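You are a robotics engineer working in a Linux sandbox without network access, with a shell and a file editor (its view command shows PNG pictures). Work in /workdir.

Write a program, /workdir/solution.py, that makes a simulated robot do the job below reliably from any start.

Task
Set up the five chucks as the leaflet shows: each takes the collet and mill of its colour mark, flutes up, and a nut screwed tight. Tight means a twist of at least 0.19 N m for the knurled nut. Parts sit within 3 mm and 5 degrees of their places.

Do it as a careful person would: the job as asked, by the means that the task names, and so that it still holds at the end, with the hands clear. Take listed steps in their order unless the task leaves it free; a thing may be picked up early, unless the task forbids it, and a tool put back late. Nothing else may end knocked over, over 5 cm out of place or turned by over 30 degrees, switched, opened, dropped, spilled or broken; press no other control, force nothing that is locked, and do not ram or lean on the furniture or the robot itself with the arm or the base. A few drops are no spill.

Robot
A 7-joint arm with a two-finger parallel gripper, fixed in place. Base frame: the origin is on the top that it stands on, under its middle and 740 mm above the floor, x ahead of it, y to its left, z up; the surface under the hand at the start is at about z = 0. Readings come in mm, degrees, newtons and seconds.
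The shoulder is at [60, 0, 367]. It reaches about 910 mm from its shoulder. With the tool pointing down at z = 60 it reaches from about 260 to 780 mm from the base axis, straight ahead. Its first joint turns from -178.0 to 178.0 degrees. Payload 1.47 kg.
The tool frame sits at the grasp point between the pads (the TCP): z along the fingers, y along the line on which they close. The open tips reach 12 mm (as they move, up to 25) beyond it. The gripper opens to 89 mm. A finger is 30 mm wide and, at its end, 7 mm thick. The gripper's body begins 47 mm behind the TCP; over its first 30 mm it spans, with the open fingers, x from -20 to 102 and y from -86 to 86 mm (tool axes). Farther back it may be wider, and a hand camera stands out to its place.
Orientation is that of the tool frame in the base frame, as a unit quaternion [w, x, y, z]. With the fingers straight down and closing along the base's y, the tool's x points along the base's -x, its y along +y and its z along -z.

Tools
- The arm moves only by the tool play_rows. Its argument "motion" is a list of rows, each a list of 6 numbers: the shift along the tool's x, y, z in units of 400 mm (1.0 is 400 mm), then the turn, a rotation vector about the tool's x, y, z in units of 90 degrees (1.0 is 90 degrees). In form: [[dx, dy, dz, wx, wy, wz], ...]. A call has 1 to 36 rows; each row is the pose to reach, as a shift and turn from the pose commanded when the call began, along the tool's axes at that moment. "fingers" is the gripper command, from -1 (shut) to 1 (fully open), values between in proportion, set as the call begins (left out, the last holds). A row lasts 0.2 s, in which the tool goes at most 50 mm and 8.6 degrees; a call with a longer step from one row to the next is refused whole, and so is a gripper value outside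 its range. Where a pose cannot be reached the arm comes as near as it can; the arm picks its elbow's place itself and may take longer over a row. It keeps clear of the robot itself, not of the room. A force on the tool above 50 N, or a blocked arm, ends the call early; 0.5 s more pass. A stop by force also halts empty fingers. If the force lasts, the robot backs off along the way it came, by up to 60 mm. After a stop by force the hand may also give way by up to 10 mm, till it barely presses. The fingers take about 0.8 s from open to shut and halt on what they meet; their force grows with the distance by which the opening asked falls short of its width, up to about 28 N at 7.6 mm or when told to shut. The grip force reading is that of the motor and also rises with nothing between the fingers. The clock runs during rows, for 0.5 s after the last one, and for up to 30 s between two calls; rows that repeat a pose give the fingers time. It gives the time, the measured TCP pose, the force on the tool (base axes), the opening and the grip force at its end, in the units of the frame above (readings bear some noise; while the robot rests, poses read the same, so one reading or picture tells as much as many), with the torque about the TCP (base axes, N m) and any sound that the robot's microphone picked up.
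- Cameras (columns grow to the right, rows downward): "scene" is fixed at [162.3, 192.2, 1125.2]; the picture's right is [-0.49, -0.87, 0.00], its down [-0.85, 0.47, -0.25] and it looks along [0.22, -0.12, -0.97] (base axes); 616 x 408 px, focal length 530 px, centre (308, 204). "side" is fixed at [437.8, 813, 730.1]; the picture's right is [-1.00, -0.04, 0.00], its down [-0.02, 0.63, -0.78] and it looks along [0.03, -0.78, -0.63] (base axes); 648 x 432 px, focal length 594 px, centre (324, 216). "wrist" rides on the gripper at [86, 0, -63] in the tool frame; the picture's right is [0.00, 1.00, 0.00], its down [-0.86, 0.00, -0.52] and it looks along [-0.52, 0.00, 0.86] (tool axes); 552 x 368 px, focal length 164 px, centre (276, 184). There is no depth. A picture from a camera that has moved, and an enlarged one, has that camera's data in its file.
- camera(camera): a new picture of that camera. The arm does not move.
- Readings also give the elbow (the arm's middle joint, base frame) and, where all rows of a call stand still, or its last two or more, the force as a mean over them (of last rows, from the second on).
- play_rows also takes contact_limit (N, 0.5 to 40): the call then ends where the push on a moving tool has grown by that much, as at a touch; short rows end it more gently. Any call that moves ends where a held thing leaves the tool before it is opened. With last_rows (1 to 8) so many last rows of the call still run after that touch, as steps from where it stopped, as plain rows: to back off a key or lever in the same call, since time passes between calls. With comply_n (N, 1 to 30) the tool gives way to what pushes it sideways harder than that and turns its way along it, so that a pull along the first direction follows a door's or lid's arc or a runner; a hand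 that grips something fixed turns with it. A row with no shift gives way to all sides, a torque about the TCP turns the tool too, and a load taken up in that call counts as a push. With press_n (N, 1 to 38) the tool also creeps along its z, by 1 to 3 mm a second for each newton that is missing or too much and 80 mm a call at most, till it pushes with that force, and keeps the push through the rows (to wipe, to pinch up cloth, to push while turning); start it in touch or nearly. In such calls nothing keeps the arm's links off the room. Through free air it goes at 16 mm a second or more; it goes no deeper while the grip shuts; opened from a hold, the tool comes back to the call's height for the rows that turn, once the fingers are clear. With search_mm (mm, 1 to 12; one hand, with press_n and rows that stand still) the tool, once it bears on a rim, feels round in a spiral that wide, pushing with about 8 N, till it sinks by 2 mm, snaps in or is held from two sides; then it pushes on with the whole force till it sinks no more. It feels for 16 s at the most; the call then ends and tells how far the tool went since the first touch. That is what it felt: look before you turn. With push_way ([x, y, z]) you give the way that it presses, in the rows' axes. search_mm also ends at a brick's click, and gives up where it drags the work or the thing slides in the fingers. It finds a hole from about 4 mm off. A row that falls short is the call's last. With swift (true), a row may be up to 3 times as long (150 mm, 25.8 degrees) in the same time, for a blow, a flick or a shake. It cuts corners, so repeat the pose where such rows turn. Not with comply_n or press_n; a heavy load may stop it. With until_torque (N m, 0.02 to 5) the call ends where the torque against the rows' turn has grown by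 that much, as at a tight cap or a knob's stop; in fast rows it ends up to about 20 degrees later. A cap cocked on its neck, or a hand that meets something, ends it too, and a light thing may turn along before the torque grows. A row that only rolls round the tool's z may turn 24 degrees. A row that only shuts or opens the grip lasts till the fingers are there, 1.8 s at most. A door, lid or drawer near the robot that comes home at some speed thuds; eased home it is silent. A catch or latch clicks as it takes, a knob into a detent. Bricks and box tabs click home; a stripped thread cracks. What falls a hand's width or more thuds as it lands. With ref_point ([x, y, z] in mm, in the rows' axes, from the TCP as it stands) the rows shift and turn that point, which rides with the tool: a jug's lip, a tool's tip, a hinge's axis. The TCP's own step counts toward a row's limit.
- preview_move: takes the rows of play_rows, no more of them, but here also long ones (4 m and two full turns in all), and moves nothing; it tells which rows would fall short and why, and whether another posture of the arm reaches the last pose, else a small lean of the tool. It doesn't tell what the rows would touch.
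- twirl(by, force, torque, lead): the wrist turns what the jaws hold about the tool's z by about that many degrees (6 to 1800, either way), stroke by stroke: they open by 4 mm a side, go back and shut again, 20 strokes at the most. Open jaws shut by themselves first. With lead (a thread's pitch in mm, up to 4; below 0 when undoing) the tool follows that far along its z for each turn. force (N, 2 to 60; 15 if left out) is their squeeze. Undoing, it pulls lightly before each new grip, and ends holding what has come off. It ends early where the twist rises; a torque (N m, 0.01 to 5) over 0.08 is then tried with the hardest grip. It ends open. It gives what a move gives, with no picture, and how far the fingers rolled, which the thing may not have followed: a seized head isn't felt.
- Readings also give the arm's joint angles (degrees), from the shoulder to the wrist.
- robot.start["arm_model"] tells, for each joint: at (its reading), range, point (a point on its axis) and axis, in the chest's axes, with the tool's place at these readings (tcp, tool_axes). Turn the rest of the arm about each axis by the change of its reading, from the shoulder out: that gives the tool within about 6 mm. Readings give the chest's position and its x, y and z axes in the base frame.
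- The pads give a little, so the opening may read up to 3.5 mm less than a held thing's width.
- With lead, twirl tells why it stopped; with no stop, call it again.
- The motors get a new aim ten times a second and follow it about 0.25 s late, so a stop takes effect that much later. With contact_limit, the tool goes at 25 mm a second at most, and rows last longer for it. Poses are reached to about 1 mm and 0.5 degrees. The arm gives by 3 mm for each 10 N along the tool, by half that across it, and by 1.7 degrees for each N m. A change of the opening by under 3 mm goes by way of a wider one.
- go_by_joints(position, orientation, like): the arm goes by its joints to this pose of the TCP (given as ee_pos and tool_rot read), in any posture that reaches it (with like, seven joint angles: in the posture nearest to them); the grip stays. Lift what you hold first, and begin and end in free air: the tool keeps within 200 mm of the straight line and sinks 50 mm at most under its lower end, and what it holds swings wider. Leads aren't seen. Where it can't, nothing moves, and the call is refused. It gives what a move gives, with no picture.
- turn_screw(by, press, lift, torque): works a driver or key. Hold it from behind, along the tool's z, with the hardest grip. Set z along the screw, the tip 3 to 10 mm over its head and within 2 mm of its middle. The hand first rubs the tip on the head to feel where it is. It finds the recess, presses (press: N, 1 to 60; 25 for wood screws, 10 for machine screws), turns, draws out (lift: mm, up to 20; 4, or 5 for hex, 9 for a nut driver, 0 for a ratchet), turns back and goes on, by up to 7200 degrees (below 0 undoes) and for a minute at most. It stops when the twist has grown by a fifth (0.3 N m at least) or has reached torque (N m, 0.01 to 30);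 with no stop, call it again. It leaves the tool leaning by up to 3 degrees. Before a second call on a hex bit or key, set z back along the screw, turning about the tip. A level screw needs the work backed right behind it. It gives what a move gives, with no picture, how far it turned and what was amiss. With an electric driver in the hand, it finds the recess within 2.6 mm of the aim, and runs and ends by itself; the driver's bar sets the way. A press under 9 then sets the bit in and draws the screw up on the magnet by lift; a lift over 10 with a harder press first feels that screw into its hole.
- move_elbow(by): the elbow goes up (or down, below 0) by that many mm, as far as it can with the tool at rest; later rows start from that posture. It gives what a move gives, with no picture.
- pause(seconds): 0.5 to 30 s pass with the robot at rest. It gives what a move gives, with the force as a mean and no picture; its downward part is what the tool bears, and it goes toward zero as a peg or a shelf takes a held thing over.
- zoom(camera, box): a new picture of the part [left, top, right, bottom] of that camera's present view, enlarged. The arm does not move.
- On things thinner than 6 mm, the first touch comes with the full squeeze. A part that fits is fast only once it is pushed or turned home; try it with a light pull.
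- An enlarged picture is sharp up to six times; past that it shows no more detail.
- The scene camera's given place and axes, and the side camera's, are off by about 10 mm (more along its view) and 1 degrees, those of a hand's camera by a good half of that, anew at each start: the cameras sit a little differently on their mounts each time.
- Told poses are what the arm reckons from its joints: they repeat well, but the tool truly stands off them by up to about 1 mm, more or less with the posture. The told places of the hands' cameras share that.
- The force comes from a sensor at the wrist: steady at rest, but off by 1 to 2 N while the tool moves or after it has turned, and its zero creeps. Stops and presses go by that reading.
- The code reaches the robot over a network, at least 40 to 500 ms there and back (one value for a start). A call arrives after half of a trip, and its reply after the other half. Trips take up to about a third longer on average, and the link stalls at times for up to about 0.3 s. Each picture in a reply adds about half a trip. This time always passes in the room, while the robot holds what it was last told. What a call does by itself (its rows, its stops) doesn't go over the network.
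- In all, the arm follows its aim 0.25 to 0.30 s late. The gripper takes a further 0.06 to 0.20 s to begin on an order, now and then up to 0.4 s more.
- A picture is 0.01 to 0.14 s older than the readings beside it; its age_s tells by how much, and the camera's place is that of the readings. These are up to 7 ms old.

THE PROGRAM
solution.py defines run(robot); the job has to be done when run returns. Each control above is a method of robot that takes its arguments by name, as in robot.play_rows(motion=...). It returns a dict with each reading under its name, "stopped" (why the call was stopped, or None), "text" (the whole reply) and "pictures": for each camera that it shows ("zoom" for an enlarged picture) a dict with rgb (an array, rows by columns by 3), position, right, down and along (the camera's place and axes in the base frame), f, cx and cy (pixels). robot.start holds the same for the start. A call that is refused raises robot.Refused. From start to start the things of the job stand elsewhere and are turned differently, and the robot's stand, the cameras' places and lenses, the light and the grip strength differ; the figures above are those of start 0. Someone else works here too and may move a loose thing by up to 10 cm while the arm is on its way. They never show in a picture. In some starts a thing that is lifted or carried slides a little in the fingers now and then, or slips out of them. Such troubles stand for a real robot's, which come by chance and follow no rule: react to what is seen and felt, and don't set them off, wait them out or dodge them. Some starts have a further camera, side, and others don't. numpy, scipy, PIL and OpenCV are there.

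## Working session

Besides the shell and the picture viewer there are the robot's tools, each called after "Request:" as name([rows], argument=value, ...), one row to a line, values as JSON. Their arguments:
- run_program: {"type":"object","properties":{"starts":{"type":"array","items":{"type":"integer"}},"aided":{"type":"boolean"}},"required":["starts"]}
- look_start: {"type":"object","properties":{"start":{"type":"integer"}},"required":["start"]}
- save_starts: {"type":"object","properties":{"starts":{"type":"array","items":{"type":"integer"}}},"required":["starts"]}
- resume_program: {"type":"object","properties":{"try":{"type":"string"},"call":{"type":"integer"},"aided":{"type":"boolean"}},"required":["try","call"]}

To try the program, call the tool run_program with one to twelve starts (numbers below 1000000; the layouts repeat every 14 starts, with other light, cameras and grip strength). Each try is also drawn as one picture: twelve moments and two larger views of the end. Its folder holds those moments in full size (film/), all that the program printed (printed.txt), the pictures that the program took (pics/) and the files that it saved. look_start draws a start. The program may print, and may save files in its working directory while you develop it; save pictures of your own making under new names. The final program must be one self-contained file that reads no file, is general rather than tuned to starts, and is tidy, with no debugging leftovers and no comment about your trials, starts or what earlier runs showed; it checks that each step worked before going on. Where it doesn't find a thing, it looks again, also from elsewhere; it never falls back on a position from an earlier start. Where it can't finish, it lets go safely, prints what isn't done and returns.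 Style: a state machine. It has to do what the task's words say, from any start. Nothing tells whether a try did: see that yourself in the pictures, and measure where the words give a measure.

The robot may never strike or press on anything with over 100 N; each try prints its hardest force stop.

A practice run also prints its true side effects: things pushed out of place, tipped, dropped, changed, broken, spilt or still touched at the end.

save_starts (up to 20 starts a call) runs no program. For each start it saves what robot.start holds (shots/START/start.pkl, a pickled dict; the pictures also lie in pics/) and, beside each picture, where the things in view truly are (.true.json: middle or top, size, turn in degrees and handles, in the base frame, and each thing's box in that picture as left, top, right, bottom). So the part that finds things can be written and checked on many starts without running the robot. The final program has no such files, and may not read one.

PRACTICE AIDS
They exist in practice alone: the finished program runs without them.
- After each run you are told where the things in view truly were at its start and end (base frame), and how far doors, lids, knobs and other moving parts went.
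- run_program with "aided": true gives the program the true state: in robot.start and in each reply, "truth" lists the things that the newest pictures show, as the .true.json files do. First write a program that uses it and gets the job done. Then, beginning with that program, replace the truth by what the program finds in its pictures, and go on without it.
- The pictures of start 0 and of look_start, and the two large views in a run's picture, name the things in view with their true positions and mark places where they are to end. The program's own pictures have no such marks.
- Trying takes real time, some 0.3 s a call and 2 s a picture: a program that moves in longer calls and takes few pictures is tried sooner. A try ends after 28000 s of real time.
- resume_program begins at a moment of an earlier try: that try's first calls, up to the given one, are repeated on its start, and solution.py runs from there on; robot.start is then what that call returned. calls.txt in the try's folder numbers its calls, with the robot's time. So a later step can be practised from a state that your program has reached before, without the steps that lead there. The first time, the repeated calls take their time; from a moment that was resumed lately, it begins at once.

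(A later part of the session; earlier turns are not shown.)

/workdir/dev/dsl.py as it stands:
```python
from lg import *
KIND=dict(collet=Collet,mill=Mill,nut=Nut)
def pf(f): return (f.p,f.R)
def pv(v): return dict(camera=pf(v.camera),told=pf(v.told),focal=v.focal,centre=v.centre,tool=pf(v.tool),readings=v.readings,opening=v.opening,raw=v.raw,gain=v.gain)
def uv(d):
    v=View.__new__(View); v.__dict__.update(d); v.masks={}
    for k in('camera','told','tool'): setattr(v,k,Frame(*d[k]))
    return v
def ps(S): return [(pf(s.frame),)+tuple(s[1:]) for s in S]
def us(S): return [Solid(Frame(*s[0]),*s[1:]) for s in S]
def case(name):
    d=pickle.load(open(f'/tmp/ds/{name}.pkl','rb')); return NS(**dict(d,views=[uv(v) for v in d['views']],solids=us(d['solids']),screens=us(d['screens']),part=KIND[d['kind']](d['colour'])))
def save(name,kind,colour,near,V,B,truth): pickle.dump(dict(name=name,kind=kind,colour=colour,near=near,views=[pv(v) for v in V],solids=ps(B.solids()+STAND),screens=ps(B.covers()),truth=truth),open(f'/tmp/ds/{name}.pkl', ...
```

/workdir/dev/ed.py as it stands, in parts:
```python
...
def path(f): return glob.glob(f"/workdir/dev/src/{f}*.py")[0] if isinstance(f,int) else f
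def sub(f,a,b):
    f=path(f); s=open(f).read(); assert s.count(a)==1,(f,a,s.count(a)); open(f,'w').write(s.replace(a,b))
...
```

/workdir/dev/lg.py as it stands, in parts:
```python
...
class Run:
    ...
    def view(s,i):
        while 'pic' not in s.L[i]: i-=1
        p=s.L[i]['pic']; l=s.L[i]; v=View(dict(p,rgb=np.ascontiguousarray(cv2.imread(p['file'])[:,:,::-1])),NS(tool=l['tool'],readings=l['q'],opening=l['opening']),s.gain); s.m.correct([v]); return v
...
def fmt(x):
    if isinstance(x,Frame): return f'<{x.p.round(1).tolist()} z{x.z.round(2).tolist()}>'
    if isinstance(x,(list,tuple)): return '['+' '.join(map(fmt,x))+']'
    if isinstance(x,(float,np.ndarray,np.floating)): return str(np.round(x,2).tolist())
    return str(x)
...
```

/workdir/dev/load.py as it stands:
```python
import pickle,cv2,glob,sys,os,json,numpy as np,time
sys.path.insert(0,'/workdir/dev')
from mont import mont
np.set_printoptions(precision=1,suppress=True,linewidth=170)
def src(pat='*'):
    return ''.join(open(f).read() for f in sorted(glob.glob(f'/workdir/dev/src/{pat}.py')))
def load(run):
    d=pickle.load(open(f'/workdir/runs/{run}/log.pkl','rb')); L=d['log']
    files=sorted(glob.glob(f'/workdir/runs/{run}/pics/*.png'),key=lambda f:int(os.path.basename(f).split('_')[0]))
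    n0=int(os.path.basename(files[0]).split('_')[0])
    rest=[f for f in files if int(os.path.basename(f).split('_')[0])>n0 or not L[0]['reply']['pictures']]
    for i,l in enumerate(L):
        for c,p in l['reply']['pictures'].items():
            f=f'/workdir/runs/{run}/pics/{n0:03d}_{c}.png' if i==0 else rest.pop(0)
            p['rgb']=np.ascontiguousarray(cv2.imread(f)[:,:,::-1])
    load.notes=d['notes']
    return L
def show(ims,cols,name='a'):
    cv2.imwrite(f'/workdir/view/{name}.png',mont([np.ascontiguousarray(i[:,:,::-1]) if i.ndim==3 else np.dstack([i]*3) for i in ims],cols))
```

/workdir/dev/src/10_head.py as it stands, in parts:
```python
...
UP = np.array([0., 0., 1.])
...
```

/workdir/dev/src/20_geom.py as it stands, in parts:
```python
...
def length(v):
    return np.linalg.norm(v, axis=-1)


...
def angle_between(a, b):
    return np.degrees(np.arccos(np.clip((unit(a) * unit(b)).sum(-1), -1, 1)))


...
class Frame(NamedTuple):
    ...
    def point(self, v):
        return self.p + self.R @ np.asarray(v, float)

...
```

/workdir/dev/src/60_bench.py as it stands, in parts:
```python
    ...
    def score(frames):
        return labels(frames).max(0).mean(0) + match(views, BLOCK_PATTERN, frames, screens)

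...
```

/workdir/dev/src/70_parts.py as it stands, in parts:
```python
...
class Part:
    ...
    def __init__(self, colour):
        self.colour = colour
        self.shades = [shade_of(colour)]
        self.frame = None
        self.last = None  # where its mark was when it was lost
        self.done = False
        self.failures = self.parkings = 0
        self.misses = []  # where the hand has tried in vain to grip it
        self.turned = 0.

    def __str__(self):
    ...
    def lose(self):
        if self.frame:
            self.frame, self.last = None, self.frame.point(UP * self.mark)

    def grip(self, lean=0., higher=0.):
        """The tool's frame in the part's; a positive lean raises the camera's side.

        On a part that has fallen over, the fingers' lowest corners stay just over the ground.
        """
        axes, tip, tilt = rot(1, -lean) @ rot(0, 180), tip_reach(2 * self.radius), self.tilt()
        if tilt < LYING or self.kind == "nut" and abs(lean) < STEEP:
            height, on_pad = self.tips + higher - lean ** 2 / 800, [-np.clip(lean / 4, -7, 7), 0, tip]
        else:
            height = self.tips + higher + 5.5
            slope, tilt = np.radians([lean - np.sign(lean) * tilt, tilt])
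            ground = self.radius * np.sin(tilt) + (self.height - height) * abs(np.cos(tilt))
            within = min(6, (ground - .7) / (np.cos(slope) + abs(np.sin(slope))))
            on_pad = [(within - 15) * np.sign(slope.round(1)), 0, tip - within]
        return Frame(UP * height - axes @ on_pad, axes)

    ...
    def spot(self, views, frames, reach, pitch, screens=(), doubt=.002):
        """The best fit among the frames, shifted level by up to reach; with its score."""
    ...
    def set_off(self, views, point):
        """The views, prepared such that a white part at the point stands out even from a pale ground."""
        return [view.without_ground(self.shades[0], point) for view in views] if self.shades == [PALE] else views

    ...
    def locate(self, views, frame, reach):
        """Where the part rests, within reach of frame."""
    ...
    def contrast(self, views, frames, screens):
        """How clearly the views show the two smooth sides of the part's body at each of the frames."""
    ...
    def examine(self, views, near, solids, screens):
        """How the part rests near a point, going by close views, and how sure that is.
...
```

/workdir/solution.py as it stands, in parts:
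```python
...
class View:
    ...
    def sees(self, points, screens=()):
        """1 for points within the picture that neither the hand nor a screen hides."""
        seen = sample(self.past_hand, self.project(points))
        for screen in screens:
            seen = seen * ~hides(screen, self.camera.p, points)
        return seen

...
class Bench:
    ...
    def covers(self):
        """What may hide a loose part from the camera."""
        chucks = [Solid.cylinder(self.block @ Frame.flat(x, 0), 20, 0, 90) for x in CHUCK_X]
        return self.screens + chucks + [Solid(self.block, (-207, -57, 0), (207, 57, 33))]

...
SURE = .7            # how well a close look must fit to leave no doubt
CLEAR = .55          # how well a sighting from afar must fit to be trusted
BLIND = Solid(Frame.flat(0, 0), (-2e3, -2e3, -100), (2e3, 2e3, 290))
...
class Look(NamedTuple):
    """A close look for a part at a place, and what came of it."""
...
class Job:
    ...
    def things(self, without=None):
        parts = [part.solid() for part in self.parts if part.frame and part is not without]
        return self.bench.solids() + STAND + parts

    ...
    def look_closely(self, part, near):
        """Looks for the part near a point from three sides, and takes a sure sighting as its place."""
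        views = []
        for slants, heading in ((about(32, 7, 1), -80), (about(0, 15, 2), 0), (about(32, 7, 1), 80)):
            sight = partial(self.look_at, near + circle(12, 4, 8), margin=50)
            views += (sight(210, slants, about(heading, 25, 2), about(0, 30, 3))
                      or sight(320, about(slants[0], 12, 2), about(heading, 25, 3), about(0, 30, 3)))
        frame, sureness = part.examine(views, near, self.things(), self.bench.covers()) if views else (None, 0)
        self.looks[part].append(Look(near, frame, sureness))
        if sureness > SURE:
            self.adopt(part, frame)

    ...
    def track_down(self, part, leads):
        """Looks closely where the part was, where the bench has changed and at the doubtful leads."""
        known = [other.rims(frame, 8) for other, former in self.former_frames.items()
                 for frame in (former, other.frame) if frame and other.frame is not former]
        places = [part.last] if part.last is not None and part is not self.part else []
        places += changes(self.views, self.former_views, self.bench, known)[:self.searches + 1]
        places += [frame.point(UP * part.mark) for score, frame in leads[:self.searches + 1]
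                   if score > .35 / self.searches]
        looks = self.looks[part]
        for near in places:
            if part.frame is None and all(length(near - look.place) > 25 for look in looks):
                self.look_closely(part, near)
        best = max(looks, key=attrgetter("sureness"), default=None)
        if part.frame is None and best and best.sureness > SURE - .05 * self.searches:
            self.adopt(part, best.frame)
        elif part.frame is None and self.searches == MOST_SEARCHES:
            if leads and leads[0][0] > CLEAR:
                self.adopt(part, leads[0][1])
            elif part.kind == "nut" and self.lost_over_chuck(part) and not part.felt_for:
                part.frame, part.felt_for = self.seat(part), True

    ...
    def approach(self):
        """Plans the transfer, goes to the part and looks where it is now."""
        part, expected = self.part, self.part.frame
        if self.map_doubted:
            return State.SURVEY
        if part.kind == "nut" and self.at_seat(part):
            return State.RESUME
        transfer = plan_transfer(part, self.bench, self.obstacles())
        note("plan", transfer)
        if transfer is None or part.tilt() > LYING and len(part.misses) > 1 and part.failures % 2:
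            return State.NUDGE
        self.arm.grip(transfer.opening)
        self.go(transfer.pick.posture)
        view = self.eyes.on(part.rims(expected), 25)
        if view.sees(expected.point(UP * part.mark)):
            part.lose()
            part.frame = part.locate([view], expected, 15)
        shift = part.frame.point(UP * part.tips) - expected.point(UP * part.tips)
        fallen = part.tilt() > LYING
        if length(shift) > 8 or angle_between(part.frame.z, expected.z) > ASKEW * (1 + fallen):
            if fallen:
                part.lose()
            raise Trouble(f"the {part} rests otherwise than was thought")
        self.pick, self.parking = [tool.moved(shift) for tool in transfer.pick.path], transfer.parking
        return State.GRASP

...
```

View /workdir/view/a.png

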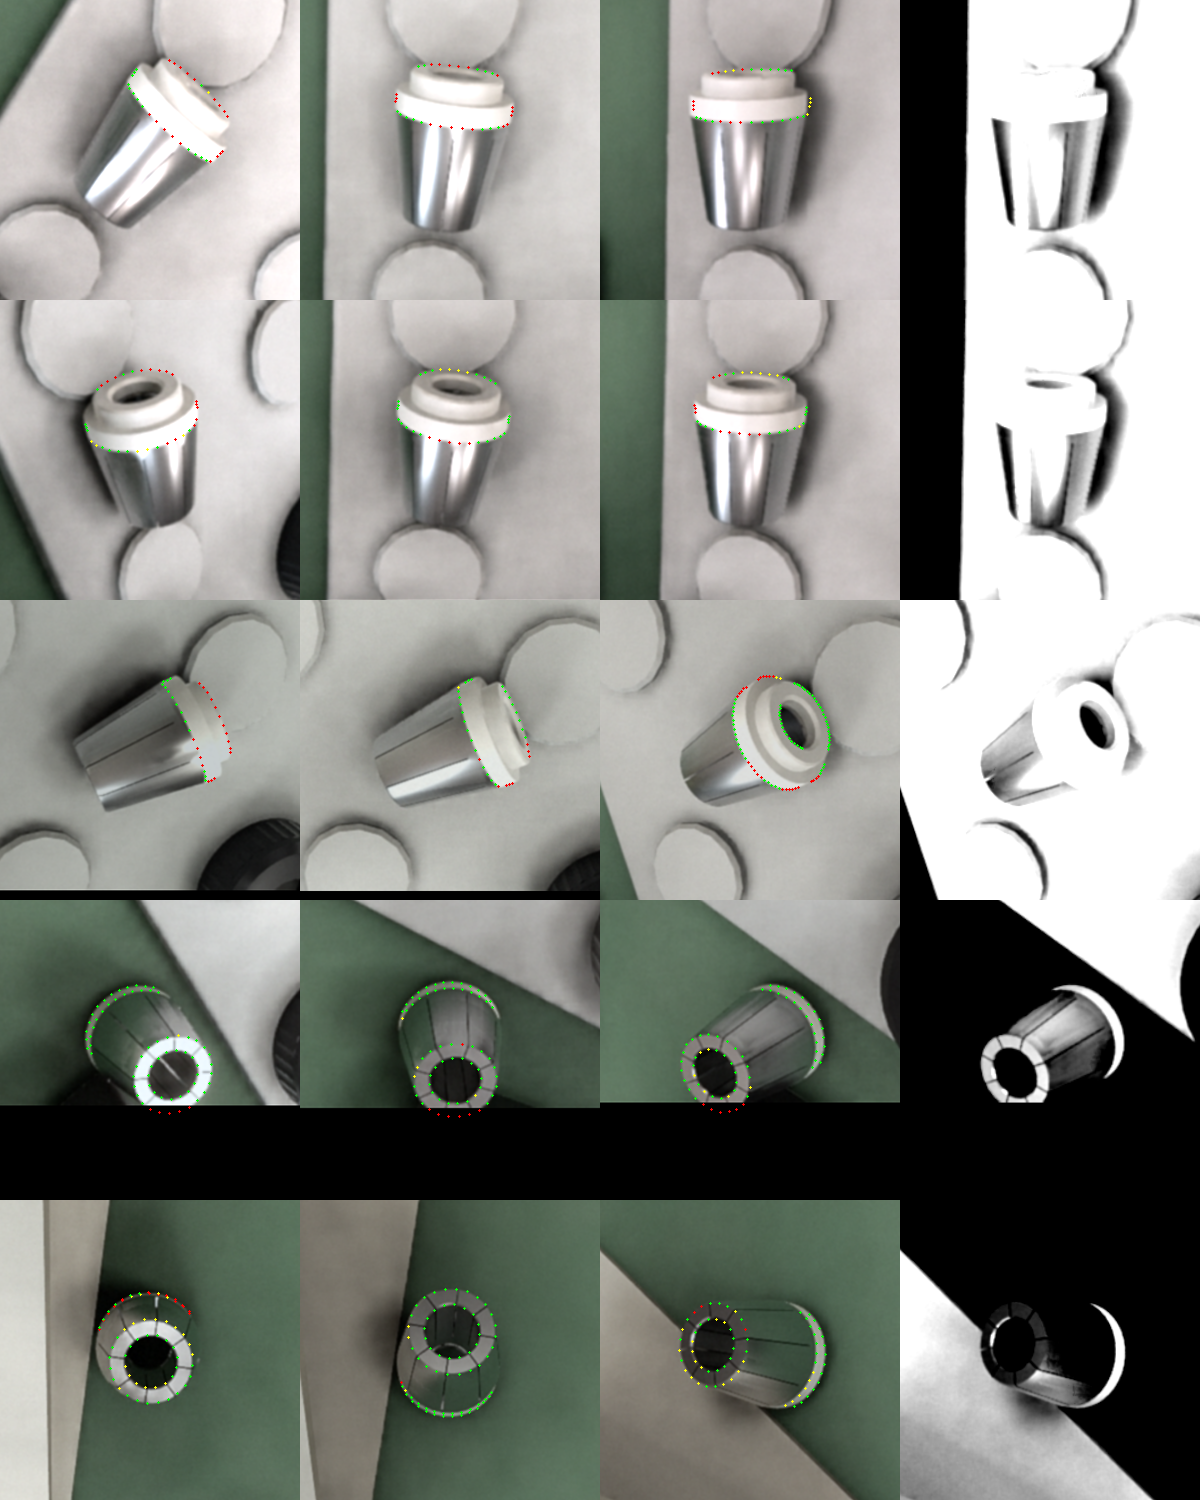

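```bash
cd /workdir/dev; cat src/80_plan*; ./py - <<'E'
from lg import *
R=Run('031_232')
for n in R.N:
    if 85<=n[0]<=104 and n[1] in ('shove','nudge','bench','plan'): print(n[0],n[1],fmt(n[2:]) if n[1]!='shove' else [fmt(f) for f in n[2][1]])
    if n[1]=='bench' and n[0]<70: print(fmt(n))
for k in range(86,96): print(k,R.L[k].get('name') or list(R.L[k])[:3], R.L[k]['reply'].get('ee_pos'))
E
```

```text
# ---------------------------------------------------------------- planning

LEANS = (0, -10, 10, -20, 20, -30, 30, -38, 38, -45, 45, -52, 52)
FINGER_ROOM = 12.
MOST_ROLL = 148.
EASY_REACH = 450.
# Ways out from a grasp, each as a shift and a step back along the fingers.
BACKWARD = [(0, 0, 0, 60)]
UPWARD = [(0, 0, 45, 30), (0, 0, 80, 0)]
SIDEWAYS = [(*way, 0) for way in circle(60, 25, 8)]


class Plan(NamedTuple):
    """A row of tool poses, and the posture in which to begin it."""
    cost: float
    path: list = None
    posture: np.ndarray = None
    stroke: float = 0.


class Transfer(NamedTuple):
    """How to pick a part up, and whether it is only to be parked for a better grip."""
    pick: Plan
    opening: float
    parking: bool


NO_PLAN = Plan(np.inf)
cost_of = attrgetter("cost")


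def posture_cost(q):
    swivel = np.sin(np.radians(q[..., 1])) * np.sin(np.radians(q[..., 2]))
    stretch = np.maximum(52 - q[..., 3], 0)
    cramp = np.maximum(25 - joint_margin(q), 0)
    return ((swivel / .4) ** 2 + (q[..., 2] / 80) ** 2 + (q[..., 4] / 60) ** 2 + (q[..., 6] / 110) ** 4
            + (stretch / 6) ** 2 + (cramp / 10) ** 2)


def usable(q):
    return (joint_margin(q) > 8) & (q[..., 3] > 38) & (np.abs(q[..., 2]) < 115)


def crowding(gaps, least, ample):
    """A cost that grows as a gap shrinks from ample, and is endless under least."""
    return np.where(gaps < least, np.inf, 4 * (np.maximum(ample - gaps, 0) / (ample - least)) ** 2)


def hand_cost(tools, spheres, solids):
    """For each option, how closely the hand passes the solids in any of its poses."""
    doubt = np.clip(-spheres[:, 2] - 72, 0, 6)
    centres = np.stack([tool.points(spheres[:, :3]) for tool in tools])
    middle = centres.mean((0, 1, 2))
    extent = length(centres - middle).max() + 60
    cost = np.zeros(centres.shape[1])
    for solid in solids:
        if solid.distance(middle) < extent:
            gaps = solid.distance(centres).min(0) - spheres[:, 3]
            cost += np.where(gaps.min(1) < 1, np.inf, 2 * crowding((gaps - doubt).min(1), -5, 14))
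    return cost


def choose(tools, costs, solids, stroke=0.):
    """The best of several rows of tool poses, with a posture that can follow it.

    tools lists, for each step, the poses of all options. With a stroke, the last
    joint must be free to turn on by that much at the last step.
    """
    options = np.flatnonzero(np.isfinite(costs))
    rolls = np.arange(-MOST_ROLL, MOST_ROLL - stroke, 1.5)
    last = tools[-1].pick(options)
    qs = postures(Frame(last.p[:, None], last.R[:, None]), rolls).reshape(-1, 7)
    options = np.repeat(options, 4 * len(rolls))
    kept = np.flatnonzero(usable(qs))
    kept = kept[link_frames(qs[kept])[3].p[:, 2] > 290]
    kept = kept[::len(kept) // 3000 * 2 + 1]
    options, chain = options[kept], [qs[kept]]
    for tool in tools[-2::-1]:
        chain.insert(0, nearest_posture(tool.pick(options), chain[0]))
    chain = np.stack(chain, 1)
    smooth = (length(np.diff(link_frames(chain)[3].p, axis=1)) < 170).all(1)
    cost = costs[options] + posture_cost(chain + np.eye(7)[6] * stroke / 2).max(1)
    order = np.flatnonzero(usable(chain).all(1) & smooth)
    order = order[np.argsort(cost[order])]
    turning = np.outer(np.arange(30, stroke + 1, 30), np.eye(7)[6])
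    best = NO_PLAN
    for i in range(0, len(order), 150):
        batch = order[i:i + 150]
        if cost[batch[0]] >= best.cost:
            break
        frames = link_frames(np.concatenate([chain[batch], chain[batch, -1:] + turning], 1))
        total = (cost[batch] + crowding(self_gap(frames).min(1), 2, 25)
                 + crowding(arm_gap(frames, solids).min(1), 10, 40))
        k = batch[total.argmin()]
        if total.min() < best.cost:
            best = Plan(total.min(), [tool.pick(options[k]) for tool in tools], chain[k, 0], stroke)
    return best


def round_about(frame, grip, pitch):
    """The tool's poses for a grip on a part at frame, all round the part's axis."""
    angles = np.arange(0, 360, pitch)
    return frame @ Frame(np.zeros((len(angles), 3)), rot(2, angles)) @ grip


def step_back(tools, grip):
    """A camera that looks down a standing part's axis is drawn back, to see the part's side too."""
    return tools.moved(-70 * unit(tools.z * [1, 1, 0]) * (np.minimum(grip.R[2, 0], tools.R[:, 2, :1]) > .25))


def behind_finger(tools, point, opening):
    """Whether a finger hides the point from the camera."""
    finger = Solid(Frame.flat(0, 0), (-17, opening / 2, -50), (17, opening / 2 + 17, tip_reach(opening)))
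    return np.any([hides(finger, WRIST_CAMERA.p, tools.inverse().point(point) * [1, side, 1]) for side in (1, -1)], 0)


def lowest_tip(part, grip):
    """How far above a held part's foot the fingers end."""
    return grip.points(grid((-15, 15), [0], [tip_reach(2 * part.radius)]))[:, 2].min()


def plan_pick(part, grip, solids, slack=0):
    """The path runs: look, hover, lifted, grasp. Slack lets the hand pass that much closer."""
    width = 2 * part.radius
    empty = np.r_[hand_spheres(width + FINGER_ROOM - slack), finger_spheres(width)]
    laden = hand_spheres(width, part.spheres(grip.inverse()) - [0, 0, 0, 3])
    for spheres in (empty, laden):
        spheres[spheres[:, 2] < -30, 3] -= slack
    if part.tilt() > LYING:  # the fingertips may brush the ground
        solids = [solid._replace(frame=solid.frame.moved(-3 * UP)) for solid in solids]
    grasps = round_about(facing(part.frame, part.frame.p + [1, 0, 1e3]), grip, 3.75)
    level = np.abs(grasps.R[:, 2, 1]) < (.05 if part.tilt() > LYING else .3) + slack / 10
    free = np.flatnonzero(level & np.isfinite(hand_cost([grasps], empty, solids)))
    lift = max(part.lift, part.entry + 8 - part.frame.p[2]) if part.on_chuck() else part.lift
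    over = max(lift, part.height + 3 - lowest_tip(part, grip))
    best = NO_PLAN
    for extra, rise, exits in ((0, lift, BACKWARD), (1, lift, UPWARD), (3, over, SIDEWAYS)):
        if len(free) and extra + 4 < best.cost:
            grasp, exits = grasps.pick(np.repeat(free, len(exits))), np.tile(exits, (len(free), 1))
            lifted = grasp.moved(UP * rise)
            passed = [lifted.moved(share * (exits[:, :3] - grasp.z * exits[:, 3:])) for share in (0, .3, .6, 1)]
            look = step_back(passed[-1], grip)
            costs = extra + hand_cost([look, grasp] + passed, empty, solids) + hand_cost(passed, laden, solids) / 4
            costs += 6 * behind_finger(look, part.frame.point(UP * part.mark), width + FINGER_ROOM - slack)
            costs += 6 * sum(length(grasp.p - miss) < 12 for miss in part.misses)
            best = min(best, choose([look, passed[-1], lifted, grasp], costs, solids), key=cost_of)
    return best


def plan_place(part, grip, target, rise, solids, strokes=(0,)):
    """The path runs: look, hover, release."""
    release = round_about(target, grip, 7.5)
    hover = release.moved(UP * rise)
    look = step_back(hover, grip)
    width = 2 * part.radius
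    spheres = np.r_[hand_spheres(width + FINGER_ROOM - 2), finger_spheres(width)]
    best = NO_PLAN
    for extra, stroke in enumerate(strokes):
        if extra < best.cost:
            poses = [look] + [release.moved(UP * rise * share) for share in (0, .3, .6, 1)]
            poses += [release @ Frame(UP * 4.5, rot(2, roll)) for roll in np.arange(0, stroke + 1, 7.5) if stroke]
            plan = choose([look, hover, release], extra + hand_cost(poses, spheres, solids), solids, stroke)
            best = min(best, plan, key=cost_of)
    return best


def release_height(part, grip):
    """The height of a part's foot at which the fingers let go of it over a chuck."""
    return part.seat if part.kind == "nut" else max(part.seat, part.entry + 2.5 - lowest_tip(part, grip))


def plan_insert(part, grip, chuck, solids):
    foot = release_height(part, grip)
    if foot > part.entry - 8:
        return NO_PLAN
    strokes = (240, 180, 120, 90, 60) if part.kind == "nut" else (0,)
    return plan_place(part, grip, chuck.moved(UP * foot), part.entry + part.spare - foot, solids, strokes)


def parking_places(near, bench, solids):
    """Free spots of the mat, the handiest first."""
    places = spots(bench.top, 20, 15).reshape(-1, 3)
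    others = [solid for solid in solids if solid is not bench.top]
    room = np.min([distance_to(others, places), distance_to(others, places + UP * 90) - 20, bench.inset(places)], 0)
    strain = np.maximum(np.abs(reach_of(places) - EASY_REACH) - 140, 0)
    cost = length(places - near) + 8 * np.maximum(90 - room, 0) + 5 * strain
    for _ in range(8):
        place = places[np.where(room > 50, cost, np.inf).argmin()] * [1, 1, 0]
        yield place
        cost[length(places - place) < 90] = np.inf


def can_stand(part, grip):
    return angle_between(-grip.z, UP) < STEEP and lowest_tip(part, grip) > -3


def plan_park(part, grip, upright, places, solids):
    """A plan to stand or lay a part at one of the places, such that it is easy to pick up again."""
    parked = copy(part)
    if upright:
        tilt, yaws, lean, short = 0, [0], 0, max(2 - lowest_tip(part, grip), 0)
    else:
        tilt, yaws, lean, short = part.flat, (180, 135, 225, 90, 270), -45, 15
    for place, yaw in product(places, yaws):
        parked.frame = part.rest(tilt, azimuth_of(place) + yaw).moved(place)
        plan = plan_place(part, grip, parked.frame.moved(UP * short), 50, solids)
        if plan.path and plan_pick(parked, parked.grip(lean), solids).path:
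            return plan
    return NO_PLAN


def grips(part):
    """The leans and heights at which a part may be gripped, each with a cost."""
    tilt = part.tilt()
    for higher, slope in product(part.shifts, LEANS):
        cost = 3.7 * np.sqrt(abs(higher))
        if tilt < LYING:
            yield slope, higher, cost + (slope / 18) ** 2 + 2 * bool(slope)
        else:
            for lean in (slope - tilt, slope + tilt):
                if abs(lean) < 146:
                    yield lean, higher, cost + (slope / 40) ** 2


def holds_true(part, lean, higher):
    """Whether a grip holds the part well enough to set it into its chuck."""
    if part.kind == "nut":
        return lean == 0 and part.tilt() < ASKEW
    return abs(lean) < 62 and (part.tilt() < LYING or abs(higher) < 5)


def plan_transfer(part, bench, solids):
    """The best way to pick a part up such that it can also be set down; None if there is none."""
    chuck = bench.chuck(part.colour)
    if part.kind == "nut" and not plan_insert(part, Nut(part.colour).grip(), chuck, solids).path:
        raise Trouble(f"the hand cannot get at the {part.colour} chuck")
    options = [(cost + (24 if part.kind == "nut" and abs(lean) > STEEP else 12), lean, higher, True)
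               for lean, higher, cost in grips(part)]
    options += [(cost, lean, higher, False) for lean, higher, cost in grips(part) if holds_true(part, lean, higher)]
    for slack in (0, 3, 6):
        best, least, picks = None, np.inf, {}
        for cost, lean, higher, parking in sorted(options):
            if cost >= least:
                break
            grip = part.grip(lean, higher)
            pick = picks[lean, higher] = picks.get((lean, higher)) or plan_pick(part, grip, solids, slack)
            if cost + pick.cost < least and not (parking and best and not best.parking and part.kind != "nut"):
                if parking:
                    places = parking_places(part.frame.p, bench, solids)
                    place = plan_park(part, grip, can_stand(part, grip), places, solids)
                else:
                    place = plan_insert(part, grip, chuck, solids)
                if place.path:
                    best, least = Transfer(pick, 2 * part.radius + FINGER_ROOM - slack, parking), cost + pick.cost
                    note("option", lean, higher, slack, parking, least)
        if best:
            return best
    return None


def plan_nudge(part, solids):
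    """A plan to roll a part out of a tight spot with the shut fingers. The path runs: hover, touch, end."""
    tilt = np.radians(part.tilt())
    over_mark = min(part.radius / (np.sin(tilt) + 1e-6), part.height - part.mark if np.cos(tilt) > .7 else np.inf,
                    part.mark if np.cos(tilt) < -.7 else np.inf)
    heading, roll, _ = grid(bearing(*part.frame.z[1::-1]) + np.arange(0, 360, 30), (0, 180), [0]).T
    ways, axes = rot(2, heading)[..., 0], rot(2, heading + roll) @ rot(0, 180)
    touch = part.frame.point(UP * part.mark) + UP * (over_mark + tip_reach(0)) + ways * max(16.2 - part.radius, 0)
    path = [Frame(touch + shift, axes) for shift in (UP * 50 + ways * 10, 0, ways * 30)]
    lengthwise = np.abs(ways @ part.frame.z)
    free = (gap(part.frame.moved(ways * 25 + UP * 4), part.shape, solids) > 1) & (lengthwise < .6)
    costs = hand_cost([tool.moved(ways * 4) for tool in path], hand_spheres(0), solids)
    return choose(path, np.where(free, costs + 30 * lengthwise, np.inf), solids)


def shoves(part):
    """Ways to push a part: a cost, the course, where and how thick its rear is, and the room that it needs."""
    if abs(part.frame.z[2]) > .6:
        low = np.r_[part.frame.p[:2], part.rims(part.frame)[:, 2].min() + 10]
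        for course in rot(2, np.arange(0, 360, 10)):
            yield 0, course, low - course[:, 0] * part.radius, 10, 35
    else:
        ends = part.spheres(part.frame)[[0, -1]]
        for askew, backward in product(about(0, 3, 7), (0, 1)):
            course = rot(2, bearing(*part.frame.z[1::-1]) + askew + 180 * backward)
            yield abs(askew), course, ends[backward, :3], ends[backward, 3], 15


def plan_shove(part, bench, solids):
    """A plan to push a fallen part out of a gap with the shut fingers. The path runs: hover, start, end."""
    bottom = part.spheres(part.frame)[:, 2].min()
    raised = [solid for solid in solids if solid.frame.p[2] + solid.high[2] > bottom]
    roll, lean, cant = grid((0, 90, 180, 270), about(0, 20, 2), about(0, 10, 3)).T
    face, runs = grid(np.linspace(-15, 15, 7), (-7, 0, 7), [tip_reach(0)]), np.arange(20, 200, 10)
    best = NO_PLAN
    for cost, course, rear, radius, need in shoves(part):
        way = course[:, 0]
        moved = part.frame.moved(grid(runs, (0, -20, 20), [0]).reshape(3, -1, 3) @ course.T)
        room = np.where(bench.inset(moved.p) > 60, gap(moved, part.shape, raised), -np.inf)
        free = runs[(room.max(0) > need) & (np.minimum.accumulate(room[0]) > -4)]
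        if len(free) and cost + free[0] / 20 < best.cost:
            axes = course @ rot(2, roll) @ rot(1, lean) @ rot(0, 180 + cant)
            tips = face @ transposed(axes)
            lowest = tips[..., 2:] < tips[..., 2:].min(1, keepdims=True) + .5
            shifts = grid([0], np.linspace(-12, 12, 9), (3 - radius, radius - 4.5)) @ course.T
            origins = shifts[:, None] - (tips * lowest).sum(1) / lowest.sum(1)
            miss = length(np.cross(origins[:, :, None] + tips, way)).min(-1).ravel()
            start = Frame(rear - 22 * way + origins.reshape(-1, 3), np.tile(axes, (len(shifts), 1, 1)))
            start, miss = start.pick(miss < radius - 2), miss[miss < radius - 2]
            path = [start.moved(-50 * start.z)] + [start.moved(way * run) for run in np.linspace(0, free[0] + 22, 10)]
            costs = hand_cost(path, hand_spheres(0), solids) + hand_cost(path[:2], hand_spheres(0), [part.solid()])
            costs += miss + cost + free[0] / 20
            best = min(best, choose(path[:2] + path[-1:], costs, solids), key=cost_of)
    return best


def plan_look(points, distance, slants, headings, rolls, solids, screens):
    """A plan to aim the camera at the points, past the screens.

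    Its line of sight is off the vertical by one of the slants, toward one of the
    headings; the camera's side of the hand is turned to one of the rolls.
    """
    slant, heading, roll = grid(slants, headings, rolls).T
    axes = rot(2, heading) @ rot(1, -slant) @ rot(2, roll - heading) @ rot(1, -20) @ rot(0, 180)
    tools = Frame(points.mean(0) - axes @ (WRIST_CAMERA.p + distance * rot(1, -20)[:, 2]), axes)
    eyes = tools.point(WRIST_CAMERA.p)[:, None]
    hidden = np.any([hides(screen, eyes, points) for screen in screens], 0).mean(1)
    costs = crowding(gap(tools, hand_spheres(WIDE), solids), 25, 60) + np.where(hidden > .7, np.inf, 20 * hidden)
    costs += ((slant - slants[0]) / 10) ** 2 + ((heading - headings[0]) / 25) ** 2 + ((roll - rolls[0]) / 20) ** 2
    return choose([tools], costs, solids)


[44 bench <[242.8, -340.0, 0.0] z[0.0, 0.0, 1.0]> [<[500.7, -331.0, 0.0] z[0.0, 0.0, 1.0]> <[308.2, -15.1, 0.0] z[0.0, 0.0, 1.0]> <[264.2, -654.8, 0.0] z[0.0, 0.0, 1.0]>]]
88 plan [None]
88 nudge [[inf None None 0.0]]
88 shove ['<[252.5, -568.1, 83.0] z[0.5, -0.0, -0.87]>', '<[277.5, -568.1, 39.7] z[0.5, -0.0, -0.87]>', '<[459.5, -568.1, 39.7] z[0.5, -0.0, -0.87]>']
86 go_by_joints [274.7, -595.8, 146.0]
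87 zoom None
88 play_rows [274.5, -595.9, 146.1]
89 go_by_joints [252.4, -569.0, 83.2]
90 play_rows [276.9, -568.8, 40.4]
91 play_rows [458.7, -568.5, 40.2]
92 pause [458.9, -568.2, 40.2]
93 play_rows [459.6, -568.2, 40.0]
94 play_rows [433.2, -568.1, 83.5]
95 go_by_joints [373.4, -641.3, 111.1]
```

```bash
cd /workdir/dev; cat dl.py; cat ed.py; cat > dl2.py <<'E'
# likeness at the expected frame for fallen parts at the approach look
from lg import *
import glob
for d in sorted(glob.glob('/workdir/runs/0[23]*'))[int(sys.argv[1])::2]:
    s=os.path.basename(d)
    if not os.path.exists(d+'/log.pkl') or int(s[:3])<23: continue
    try: R=Run(s)
    except Exception as e: continue
    last={}
    for n in R.N:
        if n[1]=='examine' and n[5]>.5: last[n[2],n[3]]=n[4]
        if n[1]=='locate' and (n[2],n[3]) in last:
            f=last.pop((n[2],n[3]))
            if angle_between(f.z,UP)<50 or length(f.p-n[4].p)>40: continue
            k=max(k for k in range(n[0]) if 'pic' in R.L[k]); p=dict(collet=Collet,mill=Mill,nut=Nut)[n[2]](n[3]); c=f.point(UP*p.height/2)
            t=min((t for t in R.L[k]['reply'].get('truth',[]) if n[2] in t['name']),key=lambda t:length(c-t['centre']),default=None)
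            vs=p.set_off([R.view(k)],f.p); sp,sc=p.spot(vs,[f],15,1)
            print(s,n[0],n[2],n[3],'tilt',round(angle_between(f.z,UP)),'err',t and round(float(length(c-t['centre'])),1),'fit err',t and round(float(length(n[4].point(UP*p.height/2)-t['centre'])),1),'score %.2f contrast %.2f best %.2f at %.0f share %.2f'%(p.score(vs,f),p.contrast(vs,f,()),sc,length(sp.p-f.p),n[6]),flush=True)
E
(timeout 250 ./py dl2.py 0 > /tmp/dl2_0 2>&1 & timeout 250 ./py dl2.py 1 > /tmp/dl2_1 2>&1; wait); sort /tmp/dl2_?
```

```text
# locate on logged approaches of white parts, with and without set_off
from dsl import *
for s in sys.argv[1:]:
    try: R=Run(s)
    except Exception: continue
    for n in R.notes('locate'):
        if n[3]!='white' or n[2]=='nut': continue
        p=KIND[n[2]](n[3]); v=R.view(n[0]-1); out=[]; start=n[4].moved(np.array([2,-1.5,0]))
        for so in (lambda a,b:a,p.set_off):
            p.set_off=so; V=[v]
            del NOTES[:]
            try: p.locate(V,start,15); ok=1
            except Trouble: ok=0
            m=NOTES[-1]; out.append((ok,m[4],m[5],m[6]))
        (a,fa,sa,ha),(b,fb,sb,hb)=out
        print(s[:3]+s[9:],n[0],n[2],round(angle_between(fa.z,UP)),a,b,'%.1f %.2f %.2f %.2f %.2f'%(length(fa.p-fb.p),sa,sb,ha,hb))
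import glob
def path(f): return glob.glob(f"/workdir/dev/src/{f}*.py")[0] if isinstance(f,int) else f
def sub(f,a,b):
    f=path(f); s=open(f).read(); assert s.count(a)==1,(f,a,s.count(a)); open(f,'w').write(s.replace(a,b))
def between(f,a,b,new):
    f=path(f); s=open(f).read(); assert s.count(a)==1,(f,a,s.count(a)); i=s.index(a); j=s.index(b,i+1) if b else len(s); open(f,'w').write(s[:i]+new+s[j:])
023_start179 280 mill green tilt 90 err 1.2 fit err 0.9 score 1.00 contrast 0.46 best 1.00 at 3 share 0.81
023_start179 412 mill white tilt 90 err 0.7 fit err 0.7 score 0.75 contrast 0.25 best 0.86 at 2 share 0.66
023_start180 148 collet green tilt 82 err 0.9 fit err 1.3 score 0.80 contrast 0.42 best 0.80 at 0 share 1.00
023_start181 134 collet yellow tilt 82 err 0.9 fit err 0.4 score 0.86 contrast 0.27 best 0.96 at 2 share 1.00
023_start181 287 collet white tilt 82 err 1.0 fit err 0.8 score 0.73 contrast 0.37 best 0.77 at 2 share 0.91
023_start181 350 mill blue tilt 57 err 2.8 fit err 3.1 score 1.00 contrast 0.61 best 1.00 at 2 share 0.75
023_start182 543 mill yellow tilt 90 err 1.4 fit err 1.8 score 0.70 contrast 0.60 best 0.86 at 4 share 0.78
023_start183 311 mill green tilt 90 err 0.7 fit err 0.3 score 0.98 contrast 0.37 best 0.98 at 0 share 0.88
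023_start185 661 mill yellow tilt 90 err 0.8 fit err 0.6 score 0.78 contrast 0.47 best 0.82 at 1 share 0.75
023_start185 754 mill white tilt 90 err 1.4 fit err 1.0 score 0.62 contrast 0.25 best 0.79 at 3 share 0.78
023_start185 854 mill white tilt 90 err 1.0 fit err 1.2 score 0.62 contrast 0.27 best 0.80 at 3 share 0.72
023_start187 176 collet yellow tilt 82 err 1.4 fit err 1.1 score 0.98 contrast -0.06 best 1.00 at 5 share 0.97
023_start187 311 mill red tilt 90 err 1.5 fit err 1.8 score 1.00 contrast 0.24 best 1.00 at 2 share 0.72
023_start187 396 mill blue tilt 90 err 1.1 fit err 1.3 score 1.00 contrast 0.51 best 1.00 at 1 share 0.72
023_start187 510 mill yellow tilt 90 err 1.6 fit err 1.4 score 0.77 contrast 0.46 best 0.89 at 3 share 0.81
023_start187 534 mill blue tilt 90 err 0.8 fit err 1.1 score 1.00 contrast 0.58 best 1.00 at 2 share 0.72
023_start187 551 mill blue tilt 90 err 0.8 fit err 1.0 score 1.00 contrast 0.50 best 1.00 at 2 share 0.75
023_start187 569 mill blue tilt 90 err 0.7 fit err 0.8 score 1.00 contrast 0.54 best 1.00 at 2 share 0.72
023_start187 587 mill blue tilt 90 err 0.7 fit err 0.8 score 1.00 contrast 0.57 best 1.00 at 2 share 0.72
023_start187 604 mill blue tilt 90 err 0.8 fit err 1.0 score 1.00 contrast 0.55 best 1.00 at 2 share 0.75
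023_start187 622 mill blue tilt 90 err 0.8 fit err 1.0 score 1.00 contrast 0.54 best 1.00 at 2 share 0.72
023_start187 640 mill blue tilt 90 err 0.8 fit err 1.1 score 1.00 contrast 0.53 best 1.00 at 2 share 0.75
023_start191 178 collet yellow tilt 82 err 1.2 fit err 1.0 score 0.80 contrast 0.22 best 0.93 at 1 share 1.00
023_start191 335 mill white tilt 90 err 1.4 fit err 1.1 score 0.94 contrast 0.38 best 0.95 at 1 share 0.94
025_start191 160 nut green tilt 90 err 0.1 fit err 0.7 score 0.74 contrast -0.02 best 0.82 at 4 share 0.65
025_start191 256 nut yellow tilt 90 err 1.1 fit err 1.2 score 0.71 contrast -0.15 best 0.76 at 2 share 0.85
025_start191 322 nut red tilt 89 err 1.0 fit err 2.4 score 0.70 contrast 0.09 best 0.76 at 4 share 0.73
025_start191 96 nut red tilt 90 err 0.6 fit err 0.8 score 0.98 contrast 0.37 best 0.99 at 1 share 0.86
025_start192 92 nut red tilt 90 err 1.9 fit err 5.5 score 0.34 contrast -0.23 best 0.57 at 2 share 0.78
026_start179 289 nut red tilt 90 err 0.9 fit err 3.8 score 0.33 contrast -0.09 best 0.56 at 3 share 0.75
026_start179 301 nut red tilt 90 err 1.1 fit err 4.0 score 0.38 contrast -0.28 best 0.63 at 4 share 0.74
026_start179 313 nut red tilt 90 err 1.0 fit err 4.4 score 0.47 contrast -0.34 best 0.63 at 3 share 0.74
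026_start179 326 nut red tilt 90 err 1.0 fit err 4.1 score 0.27 contrast -0.22 best 0.56 at 9 share 0.76
026_start179 338 nut red tilt 90 err 1.2 fit err 3.9 score 0.40 contrast -0.35 best 0.61 at 3 share 0.76
026_start179 350 nut red tilt 90 err 1.1 fit err 4.0 score 0.41 contrast -0.27 best 0.58 at 8 share 0.76
026_start179 375 nut red tilt 180 err 0.9 fit err 3.9 score 0.99 contrast 0.03 best 1.00 at 4 share 0.46
026_start179 92 nut red tilt 90 err 1.1 fit err 3.9 score 0.41 contrast -0.11 best 0.61 at 7 share 0.75
026_start192 151 nut yellow tilt 90 err 1.7 fit err 1.7 score 0.88 contrast -0.22 best 1.00 at 5 share 0.71
026_start192 222 nut yellow tilt 180 err 1.8 fit err 4.8 score 1.00 contrast 0.17 best 1.00 at 6 share 0.61
026_start192 250 nut yellow tilt 90 err 1.6 fit err 1.9 score 1.00 contrast -0.11 best 1.00 at 3 share 0.82
026_start192 318 nut red tilt 180 err 1.5 fit err 5.2 score 0.98 contrast -0.08 best 1.00 at 4 share 0.42
026_start192 93 nut red tilt 90 err 1.6 fit err 2.1 score 0.72 contrast -0.41 best 0.88 at 10 share 0.66
027_start184 266 mill green tilt 90 err 1.0 fit err 0.9 score 1.00 contrast 0.27 best 1.00 at 3 share 0.75
027_start186 189 collet blue tilt 82 err 0.7 fit err 0.5 score 1.00 contrast -0.20 best 1.00 at 4 share 0.97
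027_start188 180 collet white tilt 82 err 2.6 fit err 2.9 score 0.76 contrast -0.11 best 0.84 at 3 share 0.94
027_start188 212 collet white tilt 82 err 2.2 fit err 1.8 score 1.00 contrast 0.14 best 1.00 at 7 share 0.96
027_start188 421 mill red tilt 90 err 1.6 fit err 1.2 score 1.00 contrast 0.45 best 1.00 at 2 share 0.69
027_start188 448 mill red tilt 90 err 2.0 fit err 2.1 score 1.00 contrast 0.36 best 1.00 at 2 share 0.75
027_start189 555 mill green tilt 90 err 2.0 fit err 1.9 score 1.00 contrast 0.45 best 1.00 at 1 share 0.91
027_start193 181 collet yellow tilt 82 err 1.1 fit err 1.1 score 0.79 contrast 0.34 best 0.91 at 2 share 1.00
027_start193 77 collet white tilt 82 err 1.0 fit err 0.9 score 0.74 contrast -0.05 best 0.77 at 2 share 0.84
027_start194 172 collet white tilt 82 err 1.3 fit err 1.5 score 0.70 contrast 0.02 best 0.87 at 1 share 0.88
027_start194 395 mill white tilt 90 err 1.6 fit err 2.3 score 0.78 contrast 0.39 best 1.00 at 2 share 0.97
027_start195 363 collet red tilt 82 err 1.1 fit err 1.2 score 0.80 contrast 0.23 best 0.80 at 0 share 1.00
027_start195 429 collet yellow tilt 82 err 1.0 fit err 1.1 score 0.70 contrast 0.24 best 0.74 at 2 share 1.00
031_start230 162 mill white tilt 90 err 0.9 fit err 1.3 score 0.98 contrast 0.51 best 0.99 at 1 share 0.81
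031_start230 266 mill white tilt 90 err 0.3 fit err 0.9 score 0.66 contrast 0.24 best 0.78 at 4 share 0.72
031_start235 154 collet white tilt 82 err 0.7 fit err 1.4 score 0.33 contrast 0.25 best 0.54 at 6 share 0.60
031_start235 203 mill white tilt 90 err 1.2 fit err 0.9 score 0.95 contrast 0.46 best 0.95 at 0 share 0.75
031_start235 230 mill white tilt 90 err 0.7 fit err 1.3 score 0.64 contrast 0.55 best 0.91 at 1 share 0.72
031_start240 139 collet white tilt 82 err 1.7 fit err 5.8 score -0.28 contrast -0.05 best 0.63 at 17 share 0.19
031_start240 82 collet white tilt 82 err 1.3 fit err 2.5 score -0.47 contrast 0.21 best 0.54 at 19 share 0.26
031_start243 187 collet white tilt 82 err 0.4 fit err 0.4 score -0.12 contrast 0.11 best 0.56 at 16 share 0.35
```

```bash
cd /workdir/dev; cp -r src /tmp/src_v2a; python - <<'E'
from ed import *
sub(70,"""        self.misses = []  # where the hand has tried in vain to grip it
""","""        self.misses = []  # where the hand has tried in vain to grip it
        self.sought = None  # the frame at which the hand last came for it in vain
""")
sub(70,"""    def grip(self, lean=0., higher=0.):""","""    def as_sought(self, frame):
        return bool(self.sought) and length(frame.p - self.sought.p) < 6 and angle_between(frame.z, self.sought.z) < 12

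    def grip(self, lean=0., higher=0.):""")
sub(90,"""        frame, sureness = part.examine(views, near, self.things(), self.bench.covers()) if views else (None, 0)
        self.looks[part].append(Look(near, frame, sureness))
        if sureness > SURE:
""","""        frame, sureness = part.examine(views, near, self.things(), self.bench.covers()) if views else (None, 0)
        self.looks[part].append(Look(near, frame, sureness))
        if sureness > SURE or sureness > LIKELY and part.as_sought(frame):
""")
sub(90,"""CLEAR = .55 ""","""LIKELY = .5          # and how well to bear out an earlier one
CLEAR = .55 """)
sub(90,"""if part.last is not None and part is not self.part else []""","""if part.last is not None and (part is not self.part or self.searches > 1) else []""")
sub(90,'''        """Plans the transfer, goes to the part and looks where it is now."""
''','''        """Plans the transfer, goes to the part and looks where it is now.

        This one view is not asked again about a place that close looks have since borne out.
        """
''')
sub(90,"""        if view.sees(expected.point(UP * part.mark)):
            part.lose()
            part.frame = part.locate([view], expected, 15)
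""","""        if view.sees(expected.point(UP * part.mark)) and not part.as_sought(expected):
            part.lose()
            part.sought = expected
            part.frame = part.locate([view], expected, 15)
        part.sought = None
""")
E
sed -i 's/the frame at which the hand last came for it in vain/the frame at which the camera missed it when the hand came for it/' src/70_parts.py; cat hook5.py; cat mk.sh; ./mk.sh hook5.py; python -m pyflakes ../solution.py | head
```

```text
# ---- development only: white parts are let go over the tray
_Job = Job
class Job(_Job):
    def __init__(self, robot):
        super().__init__(robot)
        self.rng = np.random.default_rng(int(np.asarray(robot.start['pictures']['wrist']['rgb']).sum()))
        self.drops = defaultdict(int)
    def choose(self):
        for part in self.parts:
            if part.colour != 'white' or part.kind == 'nut': part.done = True
        return super().choose()
    def carry(self):
        part, arm = self.part, self.arm
        if self.drops[part] < 2 and self.holding():
            self.drops[part] += 1
            others = [p.solid() for p in self.parts if p.frame]
            for _ in range(200):
                spot = self.bench.tray[0].frame.point([self.rng.uniform(-90, 90), self.rng.uniform(-50, 50), 22])
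                if distance_to(others, spot) < 25: continue
                target = Frame(spot, rot(2, self.rng.uniform(0, 360)) @ rot(1, 25))
                plan = plan_place(part, self.held.inverse(), target, 50, self.obstacles())
                if plan.path: break
            self.bring(plan)
            self.way_out = [plan.path[1]]
            arm.move(plan.path[1]); arm.line(plan.path[2], contact_limit=4)
            note('drop', str(part), arm.tool.p, 0)
            arm.grip(2 * part.radius + 12); arm.rest(); self.back_out(); arm.grip(0)
            part.failures = 0
            raise Trouble(f"the {part} has left the fingers (on purpose)")
        return super().carry()
#!/bin/bash
cd /workdir/dev; cat src/*.py rec.py "$@" > ../solution.py; python -c "
import ast;ast.parse(open('/workdir/solution.py').read())"; wc -l ../solution.py
2605 ../solution.py
python3.13: No module named pyflakes
```

```bash
cd /workdir/dev; python - <<'E'
from ed import *
sub(90,"""            part.frame = part.locate([view], expected, 15)
        part.sought = None
""","""            part.frame, part.sought = part.locate([view], expected, 15), None
""")
E
./mk.sh hook5.py
```

```text
2604 ../solution.py
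```

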